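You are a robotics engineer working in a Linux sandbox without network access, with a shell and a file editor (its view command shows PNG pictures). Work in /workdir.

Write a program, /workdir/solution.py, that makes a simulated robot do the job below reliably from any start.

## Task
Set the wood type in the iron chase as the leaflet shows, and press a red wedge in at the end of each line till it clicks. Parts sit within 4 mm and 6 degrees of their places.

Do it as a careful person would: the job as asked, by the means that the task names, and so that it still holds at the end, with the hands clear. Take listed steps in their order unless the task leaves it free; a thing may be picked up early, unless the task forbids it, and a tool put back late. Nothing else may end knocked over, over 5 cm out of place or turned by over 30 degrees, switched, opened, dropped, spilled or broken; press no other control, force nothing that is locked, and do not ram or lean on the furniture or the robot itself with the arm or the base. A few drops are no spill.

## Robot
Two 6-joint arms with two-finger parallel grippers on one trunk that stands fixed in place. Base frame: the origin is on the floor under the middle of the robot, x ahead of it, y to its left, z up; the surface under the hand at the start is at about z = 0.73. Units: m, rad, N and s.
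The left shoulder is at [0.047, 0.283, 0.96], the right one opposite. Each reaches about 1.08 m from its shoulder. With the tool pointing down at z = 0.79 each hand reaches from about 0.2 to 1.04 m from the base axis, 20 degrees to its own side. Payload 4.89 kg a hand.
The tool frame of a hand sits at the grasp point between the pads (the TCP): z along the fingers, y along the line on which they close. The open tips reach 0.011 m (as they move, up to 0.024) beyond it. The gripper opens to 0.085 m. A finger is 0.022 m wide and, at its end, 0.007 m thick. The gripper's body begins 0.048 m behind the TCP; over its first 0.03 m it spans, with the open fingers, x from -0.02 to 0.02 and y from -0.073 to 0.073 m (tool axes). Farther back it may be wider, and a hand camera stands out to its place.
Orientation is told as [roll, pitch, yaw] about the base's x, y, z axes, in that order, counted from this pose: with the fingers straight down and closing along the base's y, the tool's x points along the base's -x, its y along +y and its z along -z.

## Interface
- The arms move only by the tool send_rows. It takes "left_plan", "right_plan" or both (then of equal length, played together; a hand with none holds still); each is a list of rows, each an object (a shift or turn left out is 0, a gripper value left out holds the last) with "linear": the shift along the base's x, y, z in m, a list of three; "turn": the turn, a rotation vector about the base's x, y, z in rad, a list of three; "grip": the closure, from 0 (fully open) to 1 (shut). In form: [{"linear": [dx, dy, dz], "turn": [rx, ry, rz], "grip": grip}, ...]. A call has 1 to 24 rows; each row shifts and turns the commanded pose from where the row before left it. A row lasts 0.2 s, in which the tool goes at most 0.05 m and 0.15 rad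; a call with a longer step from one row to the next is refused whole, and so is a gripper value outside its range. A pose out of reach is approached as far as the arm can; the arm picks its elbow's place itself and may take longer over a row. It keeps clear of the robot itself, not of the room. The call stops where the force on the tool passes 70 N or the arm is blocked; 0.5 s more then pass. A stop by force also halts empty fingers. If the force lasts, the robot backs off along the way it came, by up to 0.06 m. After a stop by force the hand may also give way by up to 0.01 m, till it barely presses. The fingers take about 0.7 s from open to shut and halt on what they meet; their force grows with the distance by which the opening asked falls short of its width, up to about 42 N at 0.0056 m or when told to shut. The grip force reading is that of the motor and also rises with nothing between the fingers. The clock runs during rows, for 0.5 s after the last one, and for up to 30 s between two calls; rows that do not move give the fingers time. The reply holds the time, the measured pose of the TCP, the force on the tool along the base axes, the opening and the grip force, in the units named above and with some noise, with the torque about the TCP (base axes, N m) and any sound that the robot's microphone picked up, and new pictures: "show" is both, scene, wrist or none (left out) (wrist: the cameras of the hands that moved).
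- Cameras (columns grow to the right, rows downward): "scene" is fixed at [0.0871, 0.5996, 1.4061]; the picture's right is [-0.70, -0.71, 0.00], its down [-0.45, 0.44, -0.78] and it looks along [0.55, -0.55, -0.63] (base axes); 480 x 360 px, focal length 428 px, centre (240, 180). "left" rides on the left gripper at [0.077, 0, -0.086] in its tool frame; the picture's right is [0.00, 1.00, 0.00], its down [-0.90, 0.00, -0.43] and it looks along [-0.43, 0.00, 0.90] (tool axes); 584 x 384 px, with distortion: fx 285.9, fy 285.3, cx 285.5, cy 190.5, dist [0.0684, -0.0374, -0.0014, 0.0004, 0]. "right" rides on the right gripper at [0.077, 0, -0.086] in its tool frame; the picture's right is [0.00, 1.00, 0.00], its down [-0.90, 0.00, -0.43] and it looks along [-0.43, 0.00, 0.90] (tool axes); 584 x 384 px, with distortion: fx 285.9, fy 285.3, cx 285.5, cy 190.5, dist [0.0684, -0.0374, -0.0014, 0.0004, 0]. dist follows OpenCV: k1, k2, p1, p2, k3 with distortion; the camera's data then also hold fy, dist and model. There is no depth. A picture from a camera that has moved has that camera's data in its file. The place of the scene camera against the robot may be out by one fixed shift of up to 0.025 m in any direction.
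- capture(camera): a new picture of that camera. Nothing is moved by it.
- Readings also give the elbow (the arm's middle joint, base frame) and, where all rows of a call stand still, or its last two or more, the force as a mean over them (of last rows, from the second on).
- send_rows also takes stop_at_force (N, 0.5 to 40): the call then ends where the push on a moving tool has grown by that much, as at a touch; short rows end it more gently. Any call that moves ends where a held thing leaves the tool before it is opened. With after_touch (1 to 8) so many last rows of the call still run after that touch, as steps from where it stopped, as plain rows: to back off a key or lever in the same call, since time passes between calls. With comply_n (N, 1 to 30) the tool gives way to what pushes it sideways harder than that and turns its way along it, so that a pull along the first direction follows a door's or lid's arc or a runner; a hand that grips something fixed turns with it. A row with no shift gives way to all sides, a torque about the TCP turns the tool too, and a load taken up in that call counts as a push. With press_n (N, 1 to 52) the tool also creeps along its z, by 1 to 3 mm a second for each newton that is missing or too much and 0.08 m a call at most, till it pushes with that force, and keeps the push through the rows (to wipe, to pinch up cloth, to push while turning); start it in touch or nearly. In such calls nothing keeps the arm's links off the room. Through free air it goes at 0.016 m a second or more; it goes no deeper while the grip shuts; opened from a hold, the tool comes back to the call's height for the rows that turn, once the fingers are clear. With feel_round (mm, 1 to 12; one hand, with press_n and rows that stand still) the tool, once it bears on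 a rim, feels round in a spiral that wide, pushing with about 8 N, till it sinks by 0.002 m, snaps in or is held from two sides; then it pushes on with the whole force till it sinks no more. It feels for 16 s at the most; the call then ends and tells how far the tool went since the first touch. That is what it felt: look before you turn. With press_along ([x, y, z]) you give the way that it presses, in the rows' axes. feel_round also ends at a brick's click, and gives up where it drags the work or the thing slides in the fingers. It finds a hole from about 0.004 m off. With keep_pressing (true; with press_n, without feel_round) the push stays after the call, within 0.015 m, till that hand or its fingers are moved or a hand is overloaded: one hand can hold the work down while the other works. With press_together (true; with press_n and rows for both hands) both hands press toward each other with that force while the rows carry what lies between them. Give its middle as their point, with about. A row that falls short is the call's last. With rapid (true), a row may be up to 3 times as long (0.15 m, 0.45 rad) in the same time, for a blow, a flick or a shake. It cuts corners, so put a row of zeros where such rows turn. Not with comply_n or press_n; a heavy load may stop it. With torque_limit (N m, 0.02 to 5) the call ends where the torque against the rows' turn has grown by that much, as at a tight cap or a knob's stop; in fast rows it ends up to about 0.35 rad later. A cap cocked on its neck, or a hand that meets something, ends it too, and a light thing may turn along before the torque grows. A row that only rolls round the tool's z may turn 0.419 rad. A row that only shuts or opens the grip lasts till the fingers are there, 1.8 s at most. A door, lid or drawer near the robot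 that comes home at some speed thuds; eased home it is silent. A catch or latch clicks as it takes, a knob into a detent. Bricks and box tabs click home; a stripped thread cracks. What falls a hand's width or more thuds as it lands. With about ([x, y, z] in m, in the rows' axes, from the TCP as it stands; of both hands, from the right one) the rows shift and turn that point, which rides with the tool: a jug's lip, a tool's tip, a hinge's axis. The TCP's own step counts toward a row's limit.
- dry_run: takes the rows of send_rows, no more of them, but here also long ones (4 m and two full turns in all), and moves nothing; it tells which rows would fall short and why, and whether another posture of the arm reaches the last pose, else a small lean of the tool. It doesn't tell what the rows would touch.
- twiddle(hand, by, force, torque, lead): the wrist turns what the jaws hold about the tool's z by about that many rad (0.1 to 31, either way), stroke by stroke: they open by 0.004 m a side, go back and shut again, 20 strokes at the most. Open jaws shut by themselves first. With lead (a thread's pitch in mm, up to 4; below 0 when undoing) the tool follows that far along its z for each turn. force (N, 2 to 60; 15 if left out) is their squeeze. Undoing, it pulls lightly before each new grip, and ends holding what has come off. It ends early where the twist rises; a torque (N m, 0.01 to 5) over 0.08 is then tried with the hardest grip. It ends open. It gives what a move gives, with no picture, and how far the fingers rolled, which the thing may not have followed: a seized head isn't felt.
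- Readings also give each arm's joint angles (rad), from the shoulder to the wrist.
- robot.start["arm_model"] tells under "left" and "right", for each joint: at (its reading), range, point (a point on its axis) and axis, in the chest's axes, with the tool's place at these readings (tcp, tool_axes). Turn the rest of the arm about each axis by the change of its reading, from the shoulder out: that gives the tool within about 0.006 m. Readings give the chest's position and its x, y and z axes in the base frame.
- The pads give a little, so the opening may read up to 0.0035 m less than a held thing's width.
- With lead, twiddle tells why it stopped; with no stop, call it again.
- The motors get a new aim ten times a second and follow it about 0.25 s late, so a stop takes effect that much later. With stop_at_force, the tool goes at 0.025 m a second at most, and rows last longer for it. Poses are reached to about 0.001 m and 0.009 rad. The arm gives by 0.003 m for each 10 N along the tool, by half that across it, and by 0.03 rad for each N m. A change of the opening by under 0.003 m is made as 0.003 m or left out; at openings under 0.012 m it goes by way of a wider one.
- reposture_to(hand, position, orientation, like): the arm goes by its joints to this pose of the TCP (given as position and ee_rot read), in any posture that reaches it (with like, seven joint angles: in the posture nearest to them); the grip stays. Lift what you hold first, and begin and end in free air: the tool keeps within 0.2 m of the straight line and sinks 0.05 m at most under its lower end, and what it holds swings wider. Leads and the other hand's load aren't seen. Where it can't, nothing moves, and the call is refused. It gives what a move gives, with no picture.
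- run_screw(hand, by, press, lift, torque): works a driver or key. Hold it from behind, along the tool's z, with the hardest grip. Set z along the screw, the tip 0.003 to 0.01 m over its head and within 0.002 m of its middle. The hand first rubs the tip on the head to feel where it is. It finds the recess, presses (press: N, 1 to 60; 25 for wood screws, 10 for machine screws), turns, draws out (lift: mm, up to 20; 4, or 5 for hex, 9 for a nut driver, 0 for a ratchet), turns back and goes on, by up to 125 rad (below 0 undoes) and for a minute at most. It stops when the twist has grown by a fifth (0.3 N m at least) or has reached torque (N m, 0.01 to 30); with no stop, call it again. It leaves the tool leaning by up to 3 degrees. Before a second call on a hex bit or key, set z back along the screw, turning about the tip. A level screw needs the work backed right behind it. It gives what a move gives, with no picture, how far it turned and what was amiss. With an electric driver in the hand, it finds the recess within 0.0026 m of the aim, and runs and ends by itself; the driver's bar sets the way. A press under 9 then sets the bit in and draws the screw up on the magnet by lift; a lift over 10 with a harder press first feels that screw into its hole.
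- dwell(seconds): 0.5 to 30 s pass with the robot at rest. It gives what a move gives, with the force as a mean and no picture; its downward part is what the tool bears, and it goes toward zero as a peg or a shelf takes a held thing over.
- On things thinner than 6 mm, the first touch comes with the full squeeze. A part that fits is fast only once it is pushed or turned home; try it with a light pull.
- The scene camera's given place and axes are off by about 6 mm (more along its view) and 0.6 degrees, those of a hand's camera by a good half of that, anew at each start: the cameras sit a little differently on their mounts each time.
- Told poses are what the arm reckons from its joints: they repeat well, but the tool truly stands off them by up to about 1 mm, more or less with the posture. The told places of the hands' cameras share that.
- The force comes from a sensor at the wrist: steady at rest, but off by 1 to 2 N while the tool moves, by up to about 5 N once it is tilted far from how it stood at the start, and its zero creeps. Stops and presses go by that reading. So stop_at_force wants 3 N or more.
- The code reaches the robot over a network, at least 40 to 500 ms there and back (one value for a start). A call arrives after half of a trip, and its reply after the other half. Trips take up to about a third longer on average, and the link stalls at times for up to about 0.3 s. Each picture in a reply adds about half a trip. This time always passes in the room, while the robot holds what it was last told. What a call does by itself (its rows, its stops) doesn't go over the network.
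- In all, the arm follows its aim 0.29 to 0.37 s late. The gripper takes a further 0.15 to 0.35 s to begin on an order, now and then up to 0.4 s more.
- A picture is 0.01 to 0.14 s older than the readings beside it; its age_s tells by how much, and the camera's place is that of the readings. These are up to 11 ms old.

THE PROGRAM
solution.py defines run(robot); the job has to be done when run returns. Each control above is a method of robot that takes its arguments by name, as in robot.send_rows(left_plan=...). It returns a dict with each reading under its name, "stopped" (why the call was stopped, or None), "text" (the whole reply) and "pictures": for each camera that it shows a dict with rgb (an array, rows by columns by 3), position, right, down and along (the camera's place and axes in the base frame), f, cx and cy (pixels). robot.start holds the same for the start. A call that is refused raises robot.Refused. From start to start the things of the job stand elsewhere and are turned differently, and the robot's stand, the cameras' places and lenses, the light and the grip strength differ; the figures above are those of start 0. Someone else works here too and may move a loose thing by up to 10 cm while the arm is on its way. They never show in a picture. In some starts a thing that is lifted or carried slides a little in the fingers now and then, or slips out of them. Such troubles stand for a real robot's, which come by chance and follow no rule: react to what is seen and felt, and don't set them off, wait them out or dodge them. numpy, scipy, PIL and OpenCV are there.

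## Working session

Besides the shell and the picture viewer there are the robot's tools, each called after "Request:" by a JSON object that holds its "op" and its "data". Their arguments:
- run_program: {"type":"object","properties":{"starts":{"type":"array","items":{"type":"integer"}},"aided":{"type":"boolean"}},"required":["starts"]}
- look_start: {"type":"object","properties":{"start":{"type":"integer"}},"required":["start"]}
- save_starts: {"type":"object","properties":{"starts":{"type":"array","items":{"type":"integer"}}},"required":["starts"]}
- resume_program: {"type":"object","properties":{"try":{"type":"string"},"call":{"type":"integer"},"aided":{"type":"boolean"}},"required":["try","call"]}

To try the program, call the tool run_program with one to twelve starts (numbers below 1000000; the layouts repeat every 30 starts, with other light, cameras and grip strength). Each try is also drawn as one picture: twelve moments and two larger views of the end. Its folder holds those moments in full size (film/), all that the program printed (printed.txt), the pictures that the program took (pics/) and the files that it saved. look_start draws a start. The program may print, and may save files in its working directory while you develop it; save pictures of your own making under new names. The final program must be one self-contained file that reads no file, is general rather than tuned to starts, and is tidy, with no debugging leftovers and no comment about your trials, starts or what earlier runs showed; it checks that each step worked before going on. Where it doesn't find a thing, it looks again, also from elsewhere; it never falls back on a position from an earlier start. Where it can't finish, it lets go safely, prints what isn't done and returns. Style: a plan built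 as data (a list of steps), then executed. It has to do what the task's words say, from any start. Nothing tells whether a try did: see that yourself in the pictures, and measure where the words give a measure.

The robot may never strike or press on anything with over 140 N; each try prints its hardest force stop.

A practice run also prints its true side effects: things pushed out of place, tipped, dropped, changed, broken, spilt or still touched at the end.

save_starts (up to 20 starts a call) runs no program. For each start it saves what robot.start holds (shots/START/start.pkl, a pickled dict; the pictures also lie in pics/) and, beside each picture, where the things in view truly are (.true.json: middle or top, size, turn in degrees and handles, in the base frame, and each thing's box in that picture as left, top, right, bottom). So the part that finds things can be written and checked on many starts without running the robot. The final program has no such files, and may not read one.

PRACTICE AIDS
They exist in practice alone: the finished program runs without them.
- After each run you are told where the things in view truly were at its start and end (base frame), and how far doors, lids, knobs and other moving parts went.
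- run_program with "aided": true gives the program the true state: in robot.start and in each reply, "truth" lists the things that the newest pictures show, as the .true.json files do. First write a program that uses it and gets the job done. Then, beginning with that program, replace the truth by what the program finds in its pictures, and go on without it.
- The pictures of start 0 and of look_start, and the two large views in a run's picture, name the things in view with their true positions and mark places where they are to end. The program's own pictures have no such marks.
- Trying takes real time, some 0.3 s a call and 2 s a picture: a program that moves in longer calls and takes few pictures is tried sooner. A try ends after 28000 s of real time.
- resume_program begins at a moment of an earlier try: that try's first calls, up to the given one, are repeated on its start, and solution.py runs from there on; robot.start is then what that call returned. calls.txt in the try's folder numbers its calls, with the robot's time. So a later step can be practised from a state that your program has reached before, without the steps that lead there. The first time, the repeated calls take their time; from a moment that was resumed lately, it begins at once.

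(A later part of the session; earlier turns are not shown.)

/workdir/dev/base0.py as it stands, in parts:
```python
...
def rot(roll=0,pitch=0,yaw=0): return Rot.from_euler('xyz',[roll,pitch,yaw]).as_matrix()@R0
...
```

View /workdir/tmp/a.png

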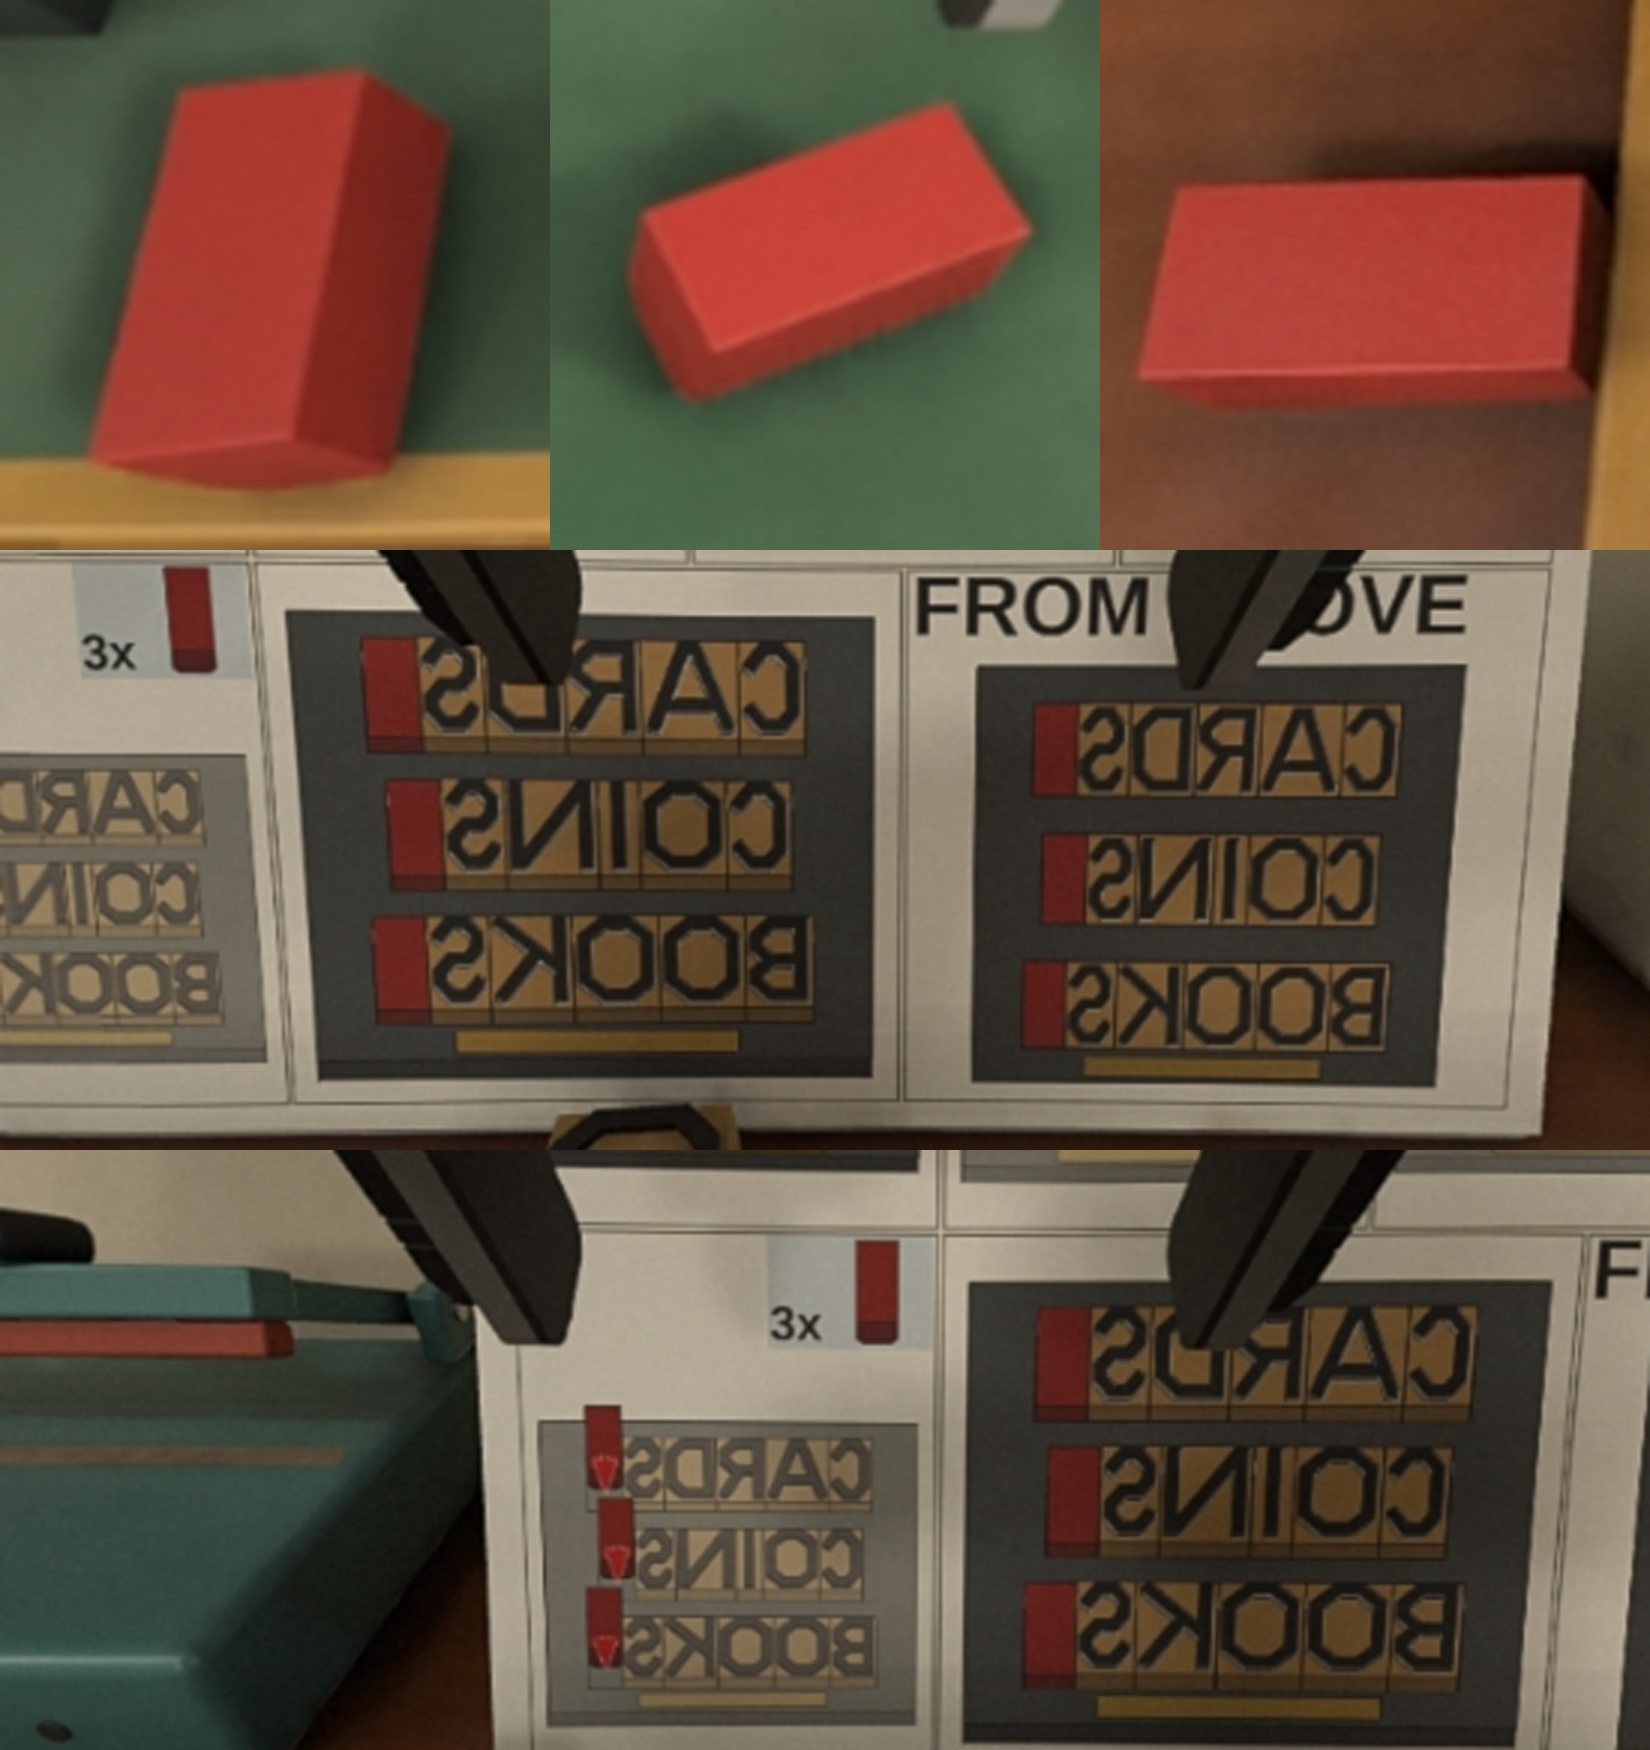

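```bash
cd /workdir; cat > dev/chk1.py <<'EOF'
import pickle,numpy as np,sys
sys.path.insert(0,'dev')
from base0 import *
np.set_printoptions(precision=4,suppress=True,linewidth=200)
for s in range(30):
    st=pickle.load(open(f'shots/{s}/start.pkl','rb'))
    for side in ['left','right']:
        p=st['pictures'][side]; R=rot(*st[side+'_ee_rot']); t=np.array(st[side+'_position'])
        if s<8 or side=='left': print(s,side,R.T@(p['position']-t),R.T@p['along'],p['f'],p.get('fy'),p['cx'],p['cy'],p.get('dist'),p['rgb'].shape,st[side+'_ee_rot'],st[side+'_finger_gap'])
EOF
python3 dev/chk1.py
```

```text
0 left [ 0.0768 -0.0002 -0.0862] [-0.4301 -0.0012  0.9027] 285.9 285.3 285.5 190.5 [ 0.0684 -0.0374 -0.0014  0.0004  0.    ] (384, 584, 3) [0.0, 0.0, 0.0] 0.0852
0 right [ 0.0769  0.0006 -0.0863] [-0.4292 -0.0019  0.9033] 285.9 285.3 285.5 190.5 [ 0.0684 -0.0374 -0.0014  0.0004  0.    ] (384, 584, 3) [0.0, -0.002, 0.0] 0.0852
1 left [ 0.0767 -0.0002 -0.0864] [-0.4299  0.0003  0.9029] 285.9 285.3 285.5 190.5 [ 0.0684 -0.0374 -0.0014  0.0004  0.    ] (384, 584, 3) [0.0, 0.0, 0.0] 0.0851
1 right [ 0.0769  0.0002 -0.0863] [-0.4303  0.0013  0.9027] 285.9 285.3 285.5 190.5 [ 0.0684 -0.0374 -0.0014  0.0004  0.    ] (384, 584, 3) [-0.002, 0.0, 0.0] 0.0851
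2 left [ 0.0766 -0.0005 -0.0862] [-0.4306 -0.0004  0.9025] 285.9 285.3 285.5 190.5 [ 0.0684 -0.0374 -0.0014  0.0004  0.    ] (384, 584, 3) [-0.002, -0.002, 0.002] 0.0853
2 right [ 0.0766  0.0003 -0.0862] [-0.431  -0.0002  0.9024] 285.9 285.3 285.5 190.5 [ 0.0684 -0.0374 -0.0014  0.0004  0.    ] (384, 584, 3) [0.0, 0.0, -0.002] 0.0853
3 left [ 0.0766 -0.0007 -0.0863] [-0.4278 -0.0007  0.9039] 285.9 285.3 285.5 190.5 [ 0.0684 -0.0374 -0.0014  0.0004  0.    ] (384, 584, 3) [0.0, 0.0, -0.002] 0.0852
3 right [ 0.0769  0.0006 -0.0861] [-0.4287 -0.0014  0.9035] 285.9 285.3 285.5 190.5 [ 0.0684 -0.0374 -0.0014  0.0004  0.    ] (384, 584, 3) [0.0, 0.0, 0.0] 0.0852
4 left [ 0.0768 -0.0006 -0.0862] [-0.4304  0.      0.9026] 285.9 285.3 285.5 190.5 [ 0.0684 -0.0374 -0.0014  0.0004  0.    ] (384, 584, 3) [0.0, 0.0, 0.0] 0.0852
4 right [ 0.0768  0.0004 -0.0862] [-0.4306  0.0012  0.9025] 285.9 285.3 285.5 190.5 [ 0.0684 -0.0374 -0.0014  0.0004  0.    ] (384, 584, 3) [-0.002, 0.0, 0.0] 0.0852
5 left [ 0.0765 -0.0006 -0.0863] [-0.4316 -0.0004  0.9021] 285.9 285.3 285.5 190.5 [ 0.0684 -0.0374 -0.0014  0.0004  0.    ] (384, 584, 3) [0.0, -0.002, -0.002] 0.0853
5 right [ 0.0766  0.0003 -0.0862] [-0.4316 -0.0008  0.902 ] 285.9 285.3 285.5 190.5 [ 0.0684 -0.0374 -0.0014  0.0004  0.    ] (384, 584, 3) [0.0, 0.0, 0.0] 0.0853
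6 left [ 0.0766 -0.0007 -0.086 ] [-0.4302  0.0002  0.9027] 285.9 285.3 285.5 190.5 [ 0.0684 -0.0374 -0.0014  0.0004  0.    ] (384, 584, 3) [-0.002, 0.0, 0.0] 0.0853
6 right [ 0.0769  0.0003 -0.0863] [-0.4312 -0.0012  0.9022] 285.9 285.3 285.5 190.5 [ 0.0684 -0.0374 -0.0014  0.0004  0.    ] (384, 584, 3) [-0.003, 0.0, 0.0] 0.0853
7 left [ 0.0768 -0.0001 -0.0864] [-0.4316  0.0002  0.9021] 285.9 285.3 285.5 190.5 [ 0.0684 -0.0374 -0.0014  0.0004  0.    ] (384, 584, 3) [0.0, 0.0, 0.0] 0.0853
7 right [ 0.0767  0.0007 -0.0865] [-0.4302 -0.0002  0.9027] 285.9 285.3 285.5 190.5 [ 0.0684 -0.0374 -0.0014  0.0004  0.    ] (384, 584, 3) [0.0, -0.002, 0.0] 0.0853
8 left [ 0.0768 -0.0004 -0.0864] [-0.4301 -0.0007  0.9028] 285.9 285.3 285.5 190.5 [ 0.0684 -0.0374 -0.0014  0.0004  0.    ] (384, 584, 3) [0.0, 0.0, 0.0] 0.0853
9 left [ 0.0764 -0.0002 -0.086 ] [-0.4304  0.0005  0.9027] 285.9 285.3 285.5 190.5 [ 0.0684 -0.0374 -0.0014  0.0004  0.    ] (384, 584, 3) [-0.002, -0.002, -0.002] 0.0851
10 left [ 0.0766 -0.0004 -0.0863] [-0.4284 -0.      0.9036] 285.9 285.3 285.5 190.5 [ 0.0684 -0.0374 -0.0014  0.0004  0.    ] (384, 584, 3) [0.0, 0.0, -0.002] 0.0851
11 left [ 0.0767 -0.0007 -0.0863] [-0.4311 -0.0008  0.9023] 285.9 285.3 285.5 190.5 [ 0.0684 -0.0374 -0.0014  0.0004  0.    ] (384, 584, 3) [0.0, 0.0, -0.002] 0.0853
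12 left [ 0.0763 -0.0004 -0.0863] [-0.4316  0.0009  0.9021] 285.9 285.3 285.5 190.5 [ 0.0684 -0.0374 -0.0014  0.0004  0.    ] (384, 584, 3) [0.0, -0.002, 0.0] 0.0851
13 left [ 0.0768 -0.0006 -0.0866] [-0.4306 -0.0005  0.9026] 285.9 285.3 285.5 190.5 [ 0.0684 -0.0374 -0.0014  0.0004  0.    ] (384, 584, 3) [0.0, 0.0, -0.002] 0.0853
14 left [ 0.0767 -0.0005 -0.0866] [-0.4307 -0.0004  0.9025] 285.9 285.3 285.5 190.5 [ 0.0684 -0.0374 -0.0014  0.0004  0.    ] (384, 584, 3) [0.0, -0.002, 0.0] 0.0851
15 left [ 0.0767 -0.0007 -0.0863] [-0.4299 -0.0003  0.9029] 285.9 285.3 285.5 190.5 [ 0.0684 -0.0374 -0.0014  0.0004  0.    ] (384, 584, 3) [0.0, 0.0, -0.002] 0.085
16 left [ 0.0767 -0.0004 -0.0865] [-0.4296  0.      0.903 ] 285.9 285.3 285.5 190.5 [ 0.0684 -0.0374 -0.0014  0.0004  0.    ] (384, 584, 3) [0.0, 0.0, 0.002] 0.0851
17 left [ 0.0768 -0.0006 -0.0862] [-0.4286 -0.0001  0.9035] 285.9 285.3 285.5 190.5 [ 0.0684 -0.0374 -0.0014  0.0004  0.    ] (384, 584, 3) [0.0, 0.0, 0.0] 0.0852
18 left [ 0.0769 -0.0009 -0.0863] [-0.4314  0.0001  0.9021] 285.9 285.3 285.5 190.5 [ 0.0684 -0.0374 -0.0014  0.0004  0.    ] (384, 584, 3) [-0.002, 0.0, 0.001] 0.085
19 left [ 0.0766 -0.0001 -0.0865] [-0.4286 -0.0012  0.9035] 285.9 285.3 285.5 190.5 [ 0.0684 -0.0374 -0.0014  0.0004  0.    ] (384, 584, 3) [0.0, 0.0, 0.002] 0.0853
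20 left [ 0.0763 -0.0003 -0.0863] [-0.4306  0.001   0.9025] 285.9 285.3 285.5 190.5 [ 0.0684 -0.0374 -0.0014  0.0004  0.    ] (384, 584, 3) [0.0, 0.0, 0.0] 0.0851
21 left [ 0.0766 -0.0005 -0.0864] [-0.4285 -0.001   0.9036] 285.9 285.3 285.5 190.5 [ 0.0684 -0.0374 -0.0014  0.0004  0.    ] (384, 584, 3) [0.0, 0.0, 0.0] 0.0852
22 left [ 0.0765 -0.0005 -0.0862] [-0.4295 -0.0007  0.903 ] 285.9 285.3 285.5 190.5 [ 0.0684 -0.0374 -0.0014  0.0004  0.    ] (384, 584, 3) [0.0, 0.0, 0.0] 0.0852
23 left [ 0.0767 -0.0003 -0.0866] [-0.4302 -0.0015  0.9028] 285.9 285.3 285.5 190.5 [ 0.0684 -0.0374 -0.0014  0.0004  0.    ] (384, 584, 3) [0.0, 0.0, 0.0] 0.0853
24 left [ 0.076  -0.0005 -0.085 ] [-0.43    0.0018  0.9028] 285.9 285.3 285.5 190.5 [ 0.0684 -0.0374 -0.0014  0.0004  0.    ] (384, 584, 3) [0.0, 0.0, 0.0] 0.0851
25 left [ 0.0764 -0.0004 -0.0864] [-0.4304 -0.0008  0.9027] 285.9 285.3 285.5 190.5 [ 0.0684 -0.0374 -0.0014  0.0004  0.    ] (384, 584, 3) [0.0, 0.0, 0.0] 0.0852
26 left [ 0.0769 -0.0003 -0.0864] [-0.4306 -0.0004  0.9026] 285.9 285.3 285.5 190.5 [ 0.0684 -0.0374 -0.0014  0.0004  0.    ] (384, 584, 3) [0.0, 0.0, 0.0] 0.0853
27 left [ 0.0769 -0.0004 -0.086 ] [-0.431  -0.002   0.9023] 285.9 285.3 285.5 190.5 [ 0.0684 -0.0374 -0.0014  0.0004  0.    ] (384, 584, 3) [0.0, 0.002, 0.0] 0.0852
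28 left [ 0.0765 -0.0007 -0.0864] [-0.4294 -0.0008  0.9031] 285.9 285.3 285.5 190.5 [ 0.0684 -0.0374 -0.0014  0.0004  0.    ] (384, 584, 3) [0.0, 0.0, 0.0] 0.0853
29 left [ 0.0771 -0.0004 -0.0864] [-0.4311 -0.0005  0.9023] 285.9 285.3 285.5 190.5 [ 0.0684 -0.0374 -0.0014  0.0004  0.    ] (384, 584, 3) [0.0, 0.0, 0.0] 0.0851
```

```bash
cd /workdir; python3 -c "
import cv2,numpy as np
ims=[]
for s in range(30):
    im=cv2.imread(f'shots/{s}/pics/000_left.png')[::-1,::-1].copy()
    im=cv2.resize(im,None,fx=0.65,fy=0.65,interpolation=cv2.INTER_AREA)
    cv2.putText(im,str(s),(5,25),0,0.9,(0,255,255),2)
    ims.append(im)
cv2.imwrite('tmp/a.png',np.vstack([np.hstack(ims[i*5:i*5+5]) for i in range(6)]))
"
```

```text
(no output)
```

View /workdir/tmp/a.png

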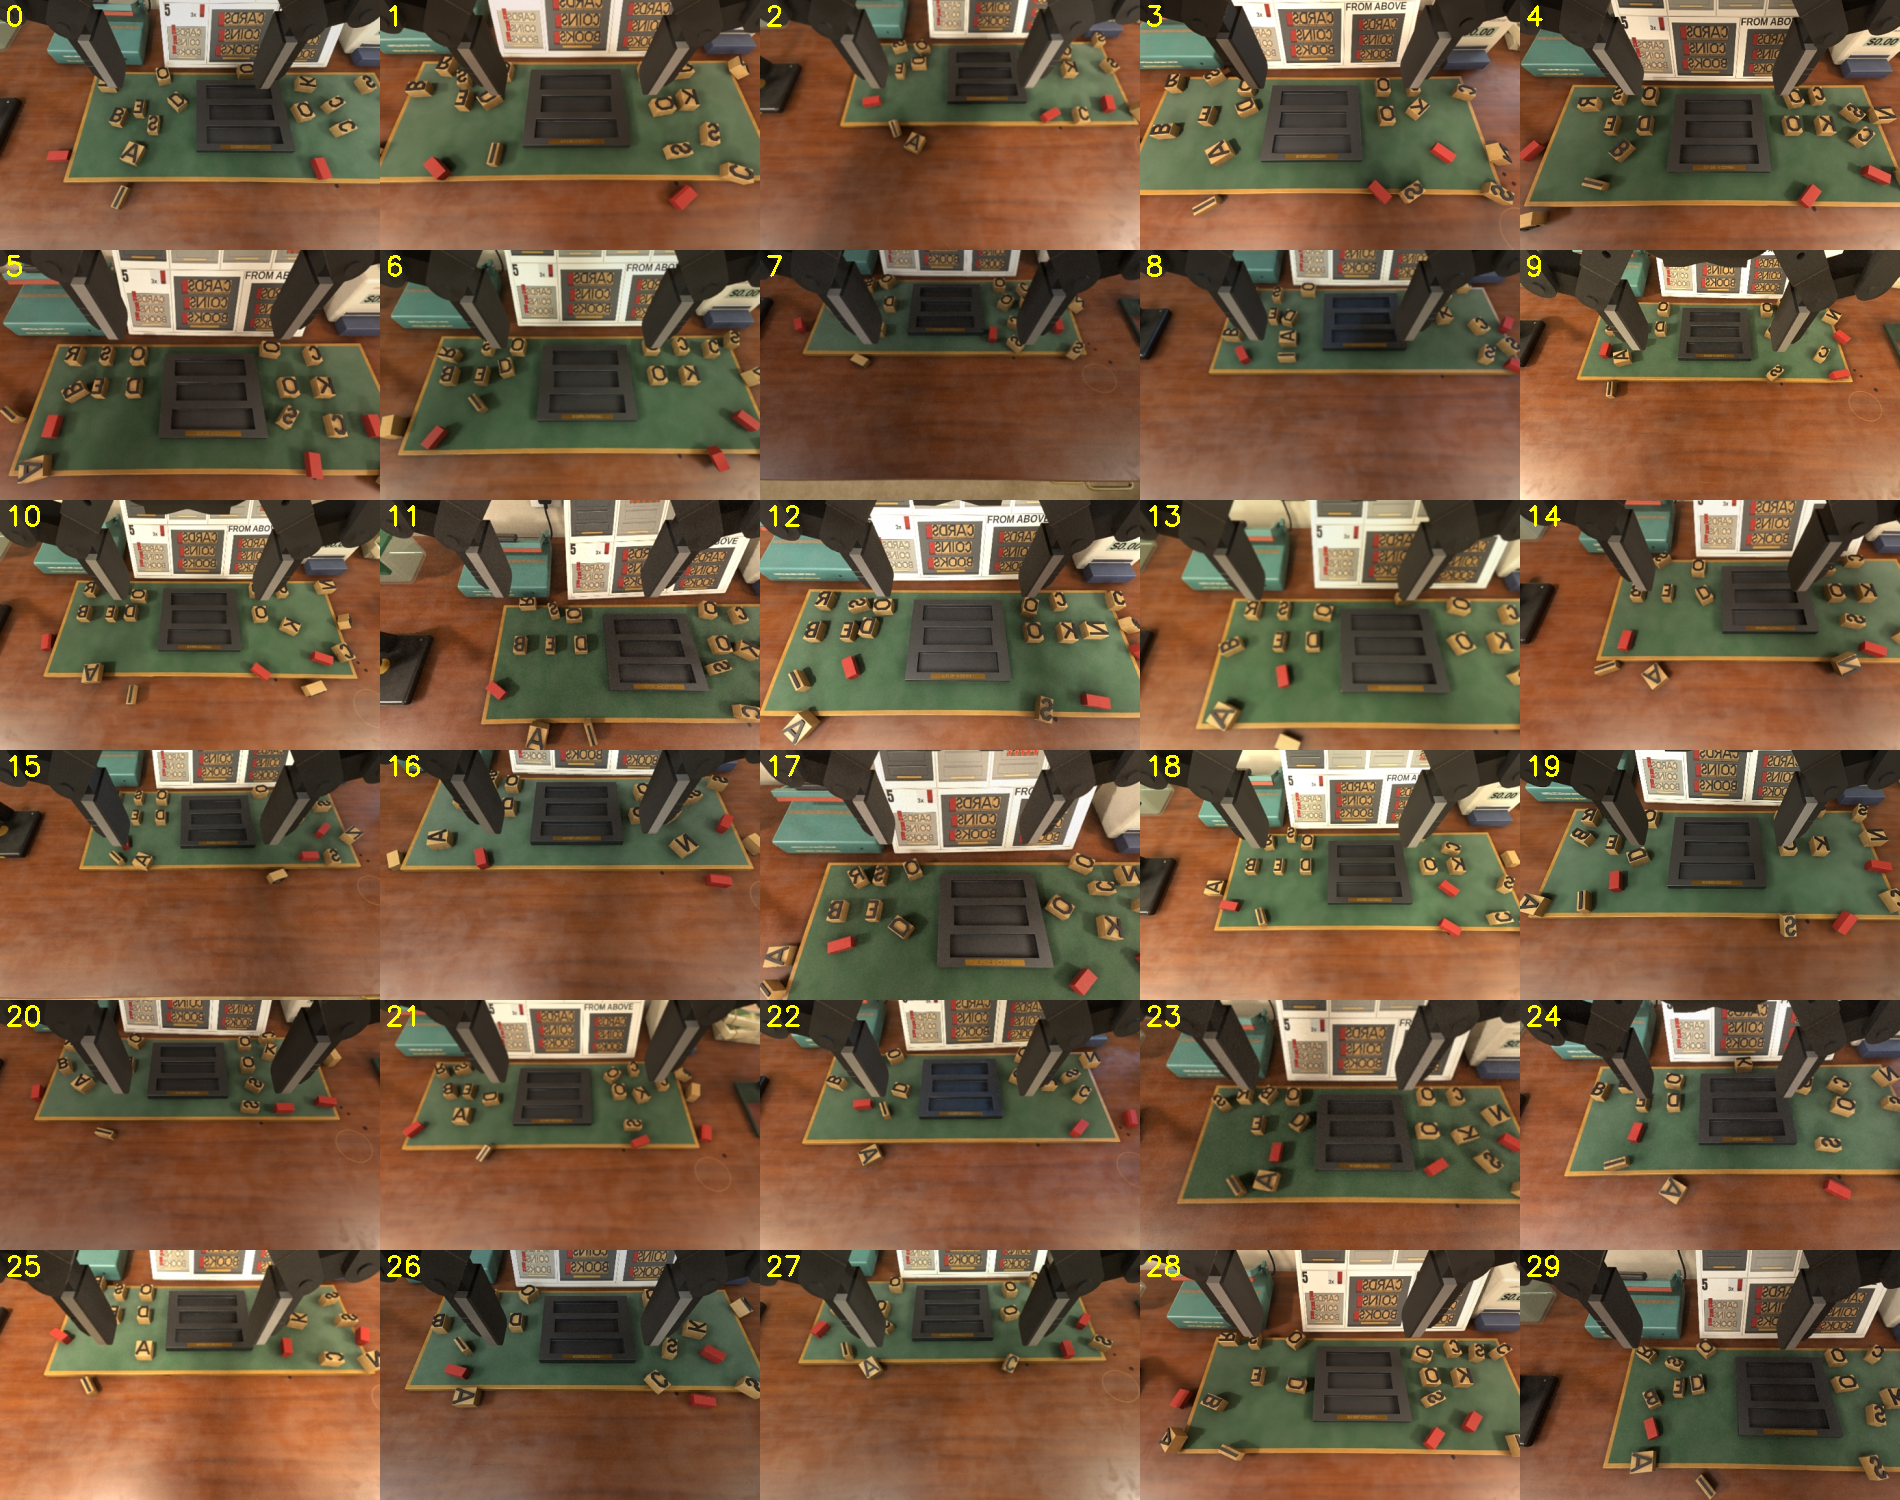

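```bash
cd /workdir; cat > dev/cam0.py <<'EOF'
import numpy as np, cv2, json, pickle
from scipy.spatial.transform import Rotation as Rot
from scipy.optimize import least_squares
np.set_printoptions(precision=4,suppress=True,linewidth=200)
class V:
    def __init__(s,p):
        s.rgb=p['rgb']; s.c0=np.array(p['position'],float); A=np.array([p['right'],p['down'],p['along']],float).T
        u,_,vt=np.linalg.svd(A); s.A0=u@vt
        s.K=np.array([[p['f'],0,p['cx']],[0,p.get('fy',p['f']),p['cy']],[0,0,1.]]); s.d=np.array(p.get('dist',[0]*5),float)
        s.set(np.zeros(6))
    def set(s,m):
        s.c=s.c0+s.A0@m[:3]; s.A=s.A0@Rot.from_rotvec(m[3:]).as_matrix()
    def proj(s,P):
        q=(np.asarray(P,float)-s.c)@s.A; x=q[...,0]/q[...,2]; y=q[...,1]/q[...,2]; r=x*x+y*y
        k1,k2,p1,p2,k3=s.d; g=1+r*(k1+r*(k2+r*k3))
        return np.stack([s.K[0,0]*(x*g+2*p1*x*y+p2*(r+2*x*x))+s.K[0,2], s.K[1,1]*(y*g+p1*(r+2*y*y)+2*p2*x*y)+s.K[1,2]],-1)
    def ray(s,uv):
        n=cv2.undistortPoints(np.asarray(uv,float).reshape(-1,1,2),s.K,s.d).reshape(-1,2)
        return np.c_[n,np.ones(len(n))]@s.A.T
    def back(s,uv,z):
        r=s.ray(uv); return s.c+r*((z-s.c[2])/r[:,2])[:,None]
    def ortho(s,x0,x1,y0,y1,z,res):
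        xs=np.arange(x1,x0,-res); ys=np.arange(y1,y0,-res)
        P=np.stack(np.broadcast_arrays(xs[:,None],ys[None,:],z),-1)
        uv=s.proj(P).astype(np.float32)
        return cv2.remap(s.rgb,uv[...,0],uv[...,1],cv2.INTER_CUBIC)
def load(png):
    p=json.load(open(png.replace('.png','.json'))); p['rgb']=cv2.imread(png)[...,::-1].copy(); return V(p)
def tri(views,uvs):
    A=np.zeros((3,3));b=np.zeros(3)
    for v,uv in zip(views,uvs):
        r=v.ray([uv])[0]; r/=np.linalg.norm(r); M=np.eye(3)-np.outer(r,r); A+=M; b+=M@v.c
    return np.linalg.solve(A,b)
EOF
cat > dev/chk2.py <<'EOF'
from cam0 import *
d='../runs/004_start0/pics/'
v14,v16,v18,v21,v25=[load(d+f'{i:03d}_left.png') for i in (14,16,18,21,25)]
def f(x,y,ox=0,oy=0): return (583-((x-ox+0.5)/1.6-0.5),383-((y-oy+0.5)/1.6-0.5))
pts={'p1FL':[f(292,242),f(1193,258,934),None,f(1154,1127,934,614)],
'p1FR':[f(675,242),f(1639,260,934),None,f(1248,699,934,614)],
'p1NL':[f(286,341),f(1167,367,934),f(265,858,0,614),f(1317,1123,934,614)],
'p1NR':[f(681,342),f(1664,371,934),f(699,862,0,614),f(1350,701,934,614)],
'p2FL':[f(297,381),f(1171,419,934),f(264,889,0,614),f(1379,1100,934,614)],
'p2FR':[f(671,381),f(1660,421,934),f(701,893,0,614),f(1390,710,934,614)],
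'p2NL':[f(289,493),f(1133,580,934),f(217,990,0,614),f(1537,1100,934,614)],
'p2NR':[f(678,492),f(1698,583,934),f(750,995,0,614),f(1493,710,934,614)],
'p3FL':[f(265,537),None,f(159,1045,0,614),f(1603,1133,934,614)],
'p3FR':[f(703,538),None,f(808,1049,0,614),f(1530,695,934,614)],
'oFL':[f(233,206),f(1135,222,934),None,None],
'oFR':[f(733,207),f(1698,226,934),None,None],
'p3NL':[None,None,None,f(1768,1135,934,614)],
}
vs=[v14,v16,v18,v21]
for k,l in pts.items():
    vv=[v for v,u in zip(vs,l) if u]; uu=[u for u in l if u]
    print(k,tri(vv,uu) if len(uu)>1 else '',[v.back([u],0.756)[0][:2] for v,u in zip(vv,uu)])
EOF
cd dev; python3 chk2.py
```

```text
p1FL [0.8162 0.1958 0.7683] [array([0.8224, 0.202 ]), array([0.8229, 0.2028]), array([0.8205, 0.1943])]
p1FR [0.8163 0.0579 0.7669] [array([0.8218, 0.0532]), array([0.8224, 0.0521]), array([0.8199, 0.0437])]
p1NL [0.781  0.1975 0.7636] [array([0.7838, 0.2021]), array([0.7844, 0.2026]), array([0.7873, 0.2034]), array([0.7812, 0.1942])]
p1NR [0.7808 0.0556 0.7625] [array([0.7829, 0.0536]), array([0.7835, 0.0529]), array([0.7865, 0.0515]), array([0.7808, 0.0445])]
p2FL [0.7666 0.1931 0.7634] [array([0.7689, 0.1972]), array([0.7688, 0.1978]), array([0.7714, 0.1988]), array([0.7662, 0.1892])]
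p2FR [0.7666 0.0597 0.7619] [array([0.7684, 0.0583]), array([0.7686, 0.0575]), array([0.7707, 0.0559]), array([0.7653, 0.0493])]
p2NL [0.7293 0.193  0.7637] [array([0.7296, 0.1974]), array([0.7293, 0.1978]), array([0.7318, 0.1986]), array([0.7266, 0.1892])]
p2NR [0.729  0.0599 0.7616] [array([0.7295, 0.0588]), array([0.7291, 0.0577]), array([0.7311, 0.0562]), array([0.726 , 0.0497])]
p3FL [0.7147 0.1999 0.7628] [array([0.7152, 0.2047]), array([0.7159, 0.2062]), array([0.7117, 0.1965])]
p3FR [0.7143 0.0523 0.7616] [array([0.7144, 0.0514]), array([0.7157, 0.0486]), array([0.7111, 0.0418])]
oFL [0.8362 0.2243 0.7578] [array([0.8369, 0.2253]), array([0.8375, 0.2256])]
oFR [0.8348 0.031  0.7579] [array([0.8356, 0.0302]), array([0.8361, 0.0293])]
p3NL  [array([0.6725, 0.1966])]
```

```bash
cd /workdir/dev; cat > chk3.py <<'EOF'
from cam0 import *
d='../runs/004_start0/pics/'
v14,v16,v18,v21,v25=[load(d+f'{i:03d}_left.png') for i in (14,16,18,21,25)]
def f(x,y,ox=0,oy=0): return (583-((x-ox+0.5)/1.6-0.5),383-((y-oy+0.5)/1.6-0.5))
exec(open('chk2.py').read().split('vs=[')[0].split("0.5))\n")[1])
vs=[v14,v16,v18,v21]
def P(q,k):
    x,y,z,yaw,w,pitch,l1,l2,l3,L,xf=q
    if k[0]=='p':
        i=int(k[1])-1; p=[ (1-i)*pitch+(w/2 if k[2]=='F' else -w/2), [l1,l2,l3][i]/2*(1 if k[3]=='L' else -1),0]
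    else: p=[xf,L/2*(1 if k[2]=='L' else -1),0]
    return Rot.from_euler('z',yaw).apply(p)+[x,y,z]
def res(q):
    for v in vs: v.set(q[11:])
    r=[]
    for k,l in pts.items():
        for v,u in zip(vs,l):
            if u: r+=list(v.proj(P(q[:11],k))-u)
    return np.r_[r,q[11:14]/0.004*0.5,q[14:]/0.006*0.5]
s=least_squares(res,[0.75,0.128,0.756,0,0.04,0.054,0.149,0.139,0.153,0.195,0.088,0,0,0,0,0,0],x_scale=0.001)
print(s.x,np.std(s.fun))
res(s.x)
v25.set(s.x[11:])
x,y,z=s.x[:3]
ims=[v.ortho(x-0.11,x+0.11,y-0.12,y+0.12,z,0.0003) for v in (v14,v16,v21,v25)]
cv2.imwrite('../tmp/a.png',np.clip(np.vstack([np.hstack(ims[:2]),np.hstack(ims[2:])])[...,::-1]*1.7,0,255))
EOF
python3 chk3.py
```

```text
[ 0.7443  0.1251  0.7565 -0.0001  0.0385  0.0535  0.1477  0.1378  0.1522  0.1938  0.0867 -0.0015 -0.0052 -0.0005 -0.0022 -0.0045 -0.0044] 0.4389492226542448[ WARN:0@0.756] global loadsave.cpp:1063 imwrite_ Unsupported depth image for selected encoder is fallbacked to CV_8U.
```

View /workdir/tmp/a.png

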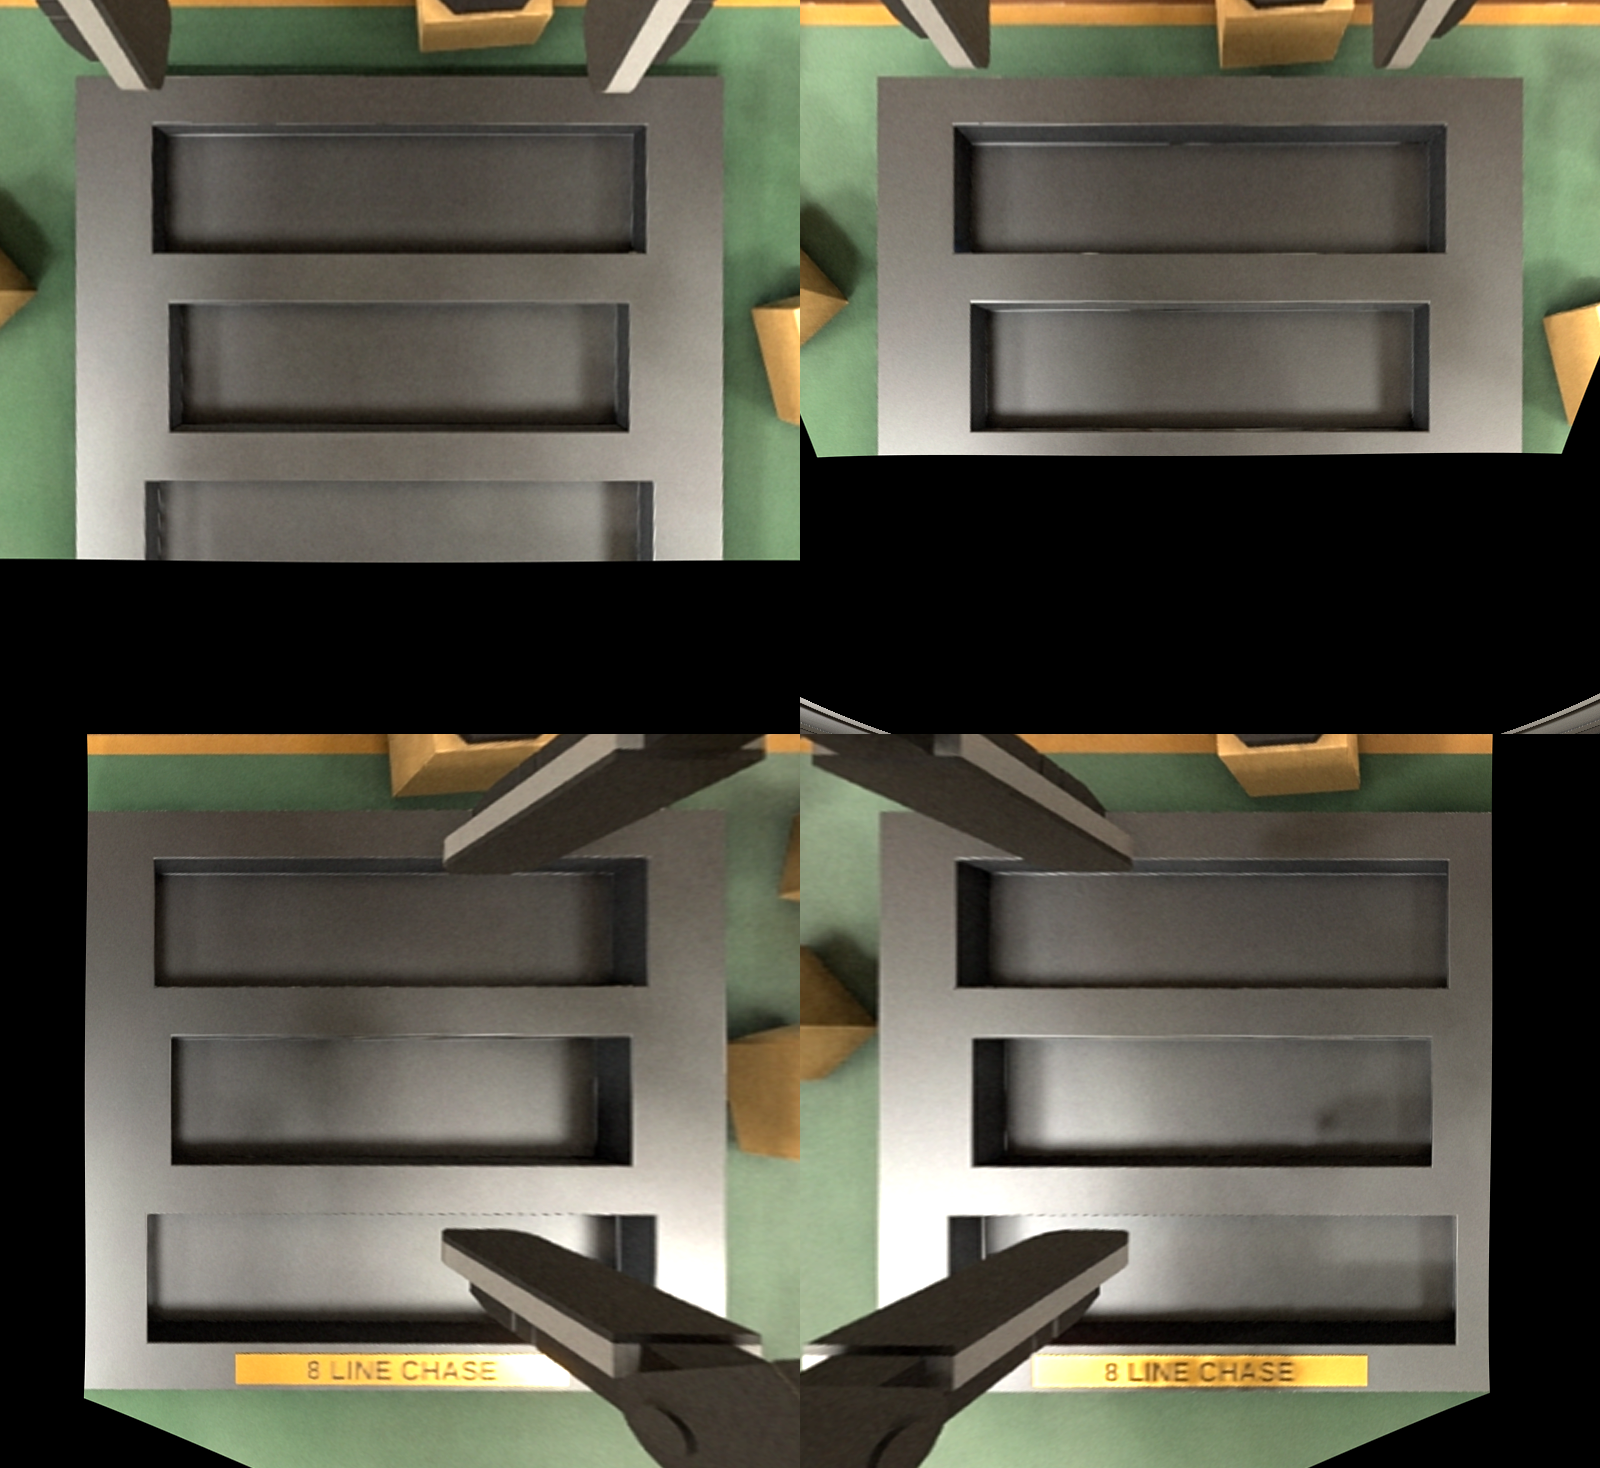

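```bash
cd /workdir && cat > dev/base1.py <<'EOF'
import numpy as np, cv2, pickle, time
from scipy.spatial.transform import Rotation as Rot
np.set_printoptions(precision=4,suppress=True,linewidth=200)
R0=np.diag([-1.,1.,-1.])
CAM=np.array([0.077,0,-0.086])
def rot(roll=0,pitch=0,yaw=0): return Rot.from_euler('xyz',[roll,pitch,yaw]).as_matrix()@R0
LOG=[]
def G(gap): return 1-gap/0.0852
class Arm:
    def __init__(s,robot,side):
        s.robot=robot; s.side=side; s.upd(robot.start); s.cp=s.p.copy(); s.cR=s.R.copy()
    def upd(s,r):
        s.r=r; s.p=np.array(r[s.side+'_position']); s.R=rot(*r[s.side+'_ee_rot'])
    def rep(s,tag=''):
        r=s.r
        print('t=%.1f'%r['time_s'],s.side,tag,'err',np.round((s.p-s.cp)*1000,1),np.round(Rot.from_matrix(s.R@s.cR.T).as_rotvec()*1000,0),'p',s.p,'F',r[s.side+'_wrist_force'],'T',r[s.side+'_wrist_torque'],'gap',r[s.side+'_finger_gap'],r[s.side+'_grasp_force'],r['stopped'],[l for l in r['text'].split('\n') if not l.startswith(('left_','right_','time_s','chest','left joints','right joints'))])
    def move(s,p=None,R=None,grip=None,step=0.045,extra=0,tag='',**kw):
        p=s.cp if p is None else np.array(p,float); R=s.cR if R is None else R
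        d=p-s.cp; w=Rot.from_matrix(R@s.cR.T).as_rotvec()
        n=int(max(1,np.ceil(np.linalg.norm(d)/step),np.ceil(np.linalg.norm(w)/0.14)))
        rows=[{'linear':list(d/n),'turn':list(w/n)} for _ in range(n)]+[{'linear':[0,0,0]}]*extra
        if grip is not None: rows[0]=dict(rows[0],grip=grip)
        while rows:
            r=s.robot.send_rows(**{s.side+'_plan':rows[:24]},**kw); rows=rows[24:]
            s.upd(r)
            if r['stopped']: break
        s.cp=p.copy(); s.cR=R
        s.rep(tag)
        if r['stopped'] or 'press_n' in kw: s.cp=s.p.copy()
        return r
    def by(s,d,**kw): return s.move(s.cp+np.array(d),**kw)
    def snap(s,tag):
        r=s.robot.capture(camera=s.side)
        LOG.append((tag,s.side,r,s.p.copy(),s.R.copy(),s.r[s.side+'_finger_gap']))
        return r
    def cam_to(s,c,R,**kw):
        return s.move(np.array(c)-R@CAM,R,**kw)
def dump(): pickle.dump(LOG,open('log.pkl','wb'))
EOF
cat dev/base1.py > solution.py; cat >> solution.py <<'EOF'
def run(robot):
    L=Arm(robot,'left'); Rr=Arm(robot,'right')
    L.move([0.5,0.15,0.80],rot(0,0,-np.pi/2))
    L.by([0,0,0],tag='still'); L.by([0,0,0],tag='still')
    for d in (0.0003,0.0003,0.0003,-0.0003,-0.0003,-0.0003,0.001,-0.001): L.by([d,0,0],tag='small')
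    for gap in (0.0852,0.065,0.05,0.044,0.038,0.02,0.0):
        L.move([0.5,0.15,0.762],grip=G(gap),extra=4,tag='above')
        L.move([0.5,0.15,0.735],step=0.002,stop_at_force=4,tag='touch')
        L.by([0,0,0],extra=2,tag='hold')
        L.by([0,0,0.005],tag='up')
    L.move([0.6,0.35,0.85],grip=G(0.05))
    yaw=np.radians(77)
    L.move([0.732,0.39,0.83],rot(0,0,yaw)); L.snap('hover')
    L.move([0.732,0.39,0.754+0.0225],step=0.01,extra=1); L.snap('down')
    L.move(grip=G(0.036),tag='soft grip'); L.move(grip=G(0.034),tag='soft grip');L.move(grip=G(0.030),tag='soft grip'); L.move(grip=1,tag='grip'); L.snap('grip')
    L.by([0,0,0.05]); L.snap('lifted')
    L.move([0.70,0.2,0.83],rot(0,0,0))
    L.move([0.7443-0.0535,0.1251-0.076+0.012+0.006,0.795],rot(0,0,-np.pi/2),extra=2); L.snap('over')
    L.move([0.7443-0.0535,0.1251-0.076+0.012+0.006,0.775],step=0.002,stop_at_force=5,tag='insert');L.snap('in')
    L.by([0,0,0],extra=2,tag='hold')
    dump()
EOF
```

```text
(no output)
```

Request:
{"op": "run_program", "data": {"starts": [0], "aided": true}}

```text
start 0: the program ran to its end; ended at 92 s after 57 calls; force stops 0; side effects: forme b20 is still touched; picture: runs/005_start0/film.png
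truly, at the start (base frame, m): letter c block middle [0.708, -0.084, 0.754], turned 21.0 degrees; letter a block middle [0.65, 0.348, 0.754], turned -110.0 degrees; letter r block middle [0.817, 0.428, 0.754], turned 178.0 degrees; letter d block middle [0.772, 0.266, 0.754], turned 132.0 degrees; letter s block middle [0.59, -0.213, 0.75], turned -112.0 degrees; letter c block middle [0.766, -0.081, 0.754], turned -151.0 degrees; letter o block middle [0.862, 0.1, 0.754], turned -176.0 degrees; letter i block middle [0.571, 0.362, 0.742], turned 71.0 degrees; letter n block middle [0.777, -0.237, 0.75], turned -140.0 degrees; letter s block middle [0.713, 0.314, 0.754], turned -90.0 degrees; letter b block middle [0.732, 0.39, 0.754], turned 77.0 degrees; letter o block middle [0.847, 0.303, 0.754], turned 104.0 degrees; letter o block middle [0.747, -0.01, 0.754], turned -76.0 degrees; letter k block middle [0.822, -0.034, 0.754], turned 169.0 degrees; letter s block middle [0.822, -0.173, 0.754], turned 100.0 degrees; red wedge middle [0.649, 0.495, 0.74], turned -179.0 degrees
truly, at the end (base frame, m): letter c block middle [0.708, -0.084, 0.754], turned 21.0 degrees; letter a block middle [0.65, 0.348, 0.754], turned -110.0 degrees; letter r block middle [0.817, 0.428, 0.754], turned 178.0 degrees; letter d block middle [0.772, 0.266, 0.754], turned 132.0 degrees; letter s block middle [0.59, -0.213, 0.75], turned -112.0 degrees; letter c block middle [0.766, -0.081, 0.754], turned -151.0 degrees; letter o block middle [0.862, 0.1, 0.754], turned -176.0 degrees; letter i block middle [0.571, 0.362, 0.742], turned 71.0 degrees; letter n block middle [0.777, -0.237, 0.75], turned -140.0 degrees; letter s block middle [0.713, 0.314, 0.754], turned -90.0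 degrees; letter b block middle [0.69, 0.066, 0.76], turned -90.0 degrees; letter o block middle [0.847, 0.303, 0.754], turned 104.0 degrees; letter o block middle [0.747, -0.01, 0.754], turned -76.0 degrees; letter k block middle [0.822, -0.034, 0.754], turned 169.0 degrees; letter s block middle [0.822, -0.173, 0.754], turned 100.0 degrees; red wedge middle [0.649, 0.495, 0.74], turned -179.0 degrees
manded pose now lies on the row's line, as far along as the tool got ["stopped in row 7 (left hand): the force on the tool changed by as much as was asked; the commanded pose now lies on the row's line, as far along as the tool got"]
t=62.1 left hold err [0. 0. 0.] [-0. -2. -0.] p [0.5003 0.1502 0.7539] F [-0.2, -0.4, 0.3] T [0.07, -0.04, 0.01] gap 0.0 30.2 None []
t=63.2 left up err [ 0.  -0.2  0. ] [-2. -2. -0.] p [0.5003 0.15   0.7589] F [-0.2, 0.1, -0.2] T [-0.02, -0.02, -0.01] gap 0.0 30.1 None []
t=65.3 left  err [-0.2  0.  -0.3] [-2.  2. -0.] p [0.5998 0.35   0.8497] F [-0.4, -0.7, -0.6] T [0.1, -0.09, 0.01] gap 0.0504 0.1 None []
t=70.4 left  err [ 0.2  0.5 -0.7] [ 2. -0. -2.] p [0.7322 0.3905 0.8293] F [-0.5, -0.4, 0.1] T [0.05, -0.08, 0.01] gap 0.0504 0.0 None []
t=73.0 left  err [ 0.4 -0.3 -1.3] [ 0.  0. -2.] p [0.7324 0.3897 0.7752] F [0.0, 0.1, 0.1] T [-0.02, -0.01, 0.04] gap 0.0504 0.1 None []
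t=75.0 left soft grip err [ 0.5 -0.3 -1.2] [ 0.  0. -2.] p [0.7325 0.3897 0.7753] F [0.1, -0.1, 0.2] T [0.02, -0.01, 0.03] gap 0.038 20.2 None []
t=76.1 left soft grip err [ 0.5 -0.3 -1.2] [ 0.  0. -2.] p [0.7325 0.3897 0.7753] F [0.0, 0.1, 0.1] T [0.0, -0.03, 0.03] gap 0.038 20.3 None []
t=77.6 left soft grip err [ 0.5 -0.3 -1.1] [ 0.  0. -2.] p [0.7325 0.3897 0.7754] F [0.0, 0.0, 0.3] T [-0.01, 0.0, 0.03] gap 0.038 40.3 None []
t=78.7 left grip err [ 0.5 -0.3 -1.1] [ 0.  0. -2.] p [0.7325 0.3897 0.7754] F [-0.1, -0.1, 0.2] T [0.01, -0.02, 0.03] gap 0.038 40.0 None []
t=80.3 left  err [ 0.5 -0.1 -0.7] [ 0.  0. -2.] p [0.7325 0.3899 0.8258] F [-0.5, -0.1, -0.6] T [0.02, -0.08, -0.01] gap 0.038 40.7 None []
t=83.5 left  err [ 0.3 -0.4 -1.9] [2. 0. 2.] p [0.7003 0.1996 0.8281] F [-0.3, -0.6, -0.4] T [0.08, -0.04, -0.01] gap 0.038 40.6 None []
t=87.4 left  err [-0.5  0.  -1.5] [3. 0. 2.] p [0.6903 0.0671 0.7935] F [-0.1, 0.1, -0.4] T [-0.01, -0.02, 0.01] gap 0.038 40.2 None []
t=90.4 left insert err [-0.3 -0.7  6.5] [3. 0. 2.] p [0.6905 0.0664 0.7815] F [0.1, 0.0, 0.6] T [0.0, -0.03, 0.01] gap 0.038 40.3 stopped in row 10 (left hand): the force on the tool changed by as much as was asked; the commanded pose now lies on the row's line, as far along as the tool got ["stopped in row 10 (left hand): the force on the tool changed by as much as was asked; the commanded pose now lies on the row's line, as far along as the tool got"]
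t=92.2 left hold err [0. 0. 0.] [3. 0. 2.] p [0.6905 0.0664 0.7815] F [-0.2, 0.0, 0.4] T [0.01, -0.03, 0.01] gap 0.038 40.0 None []
```

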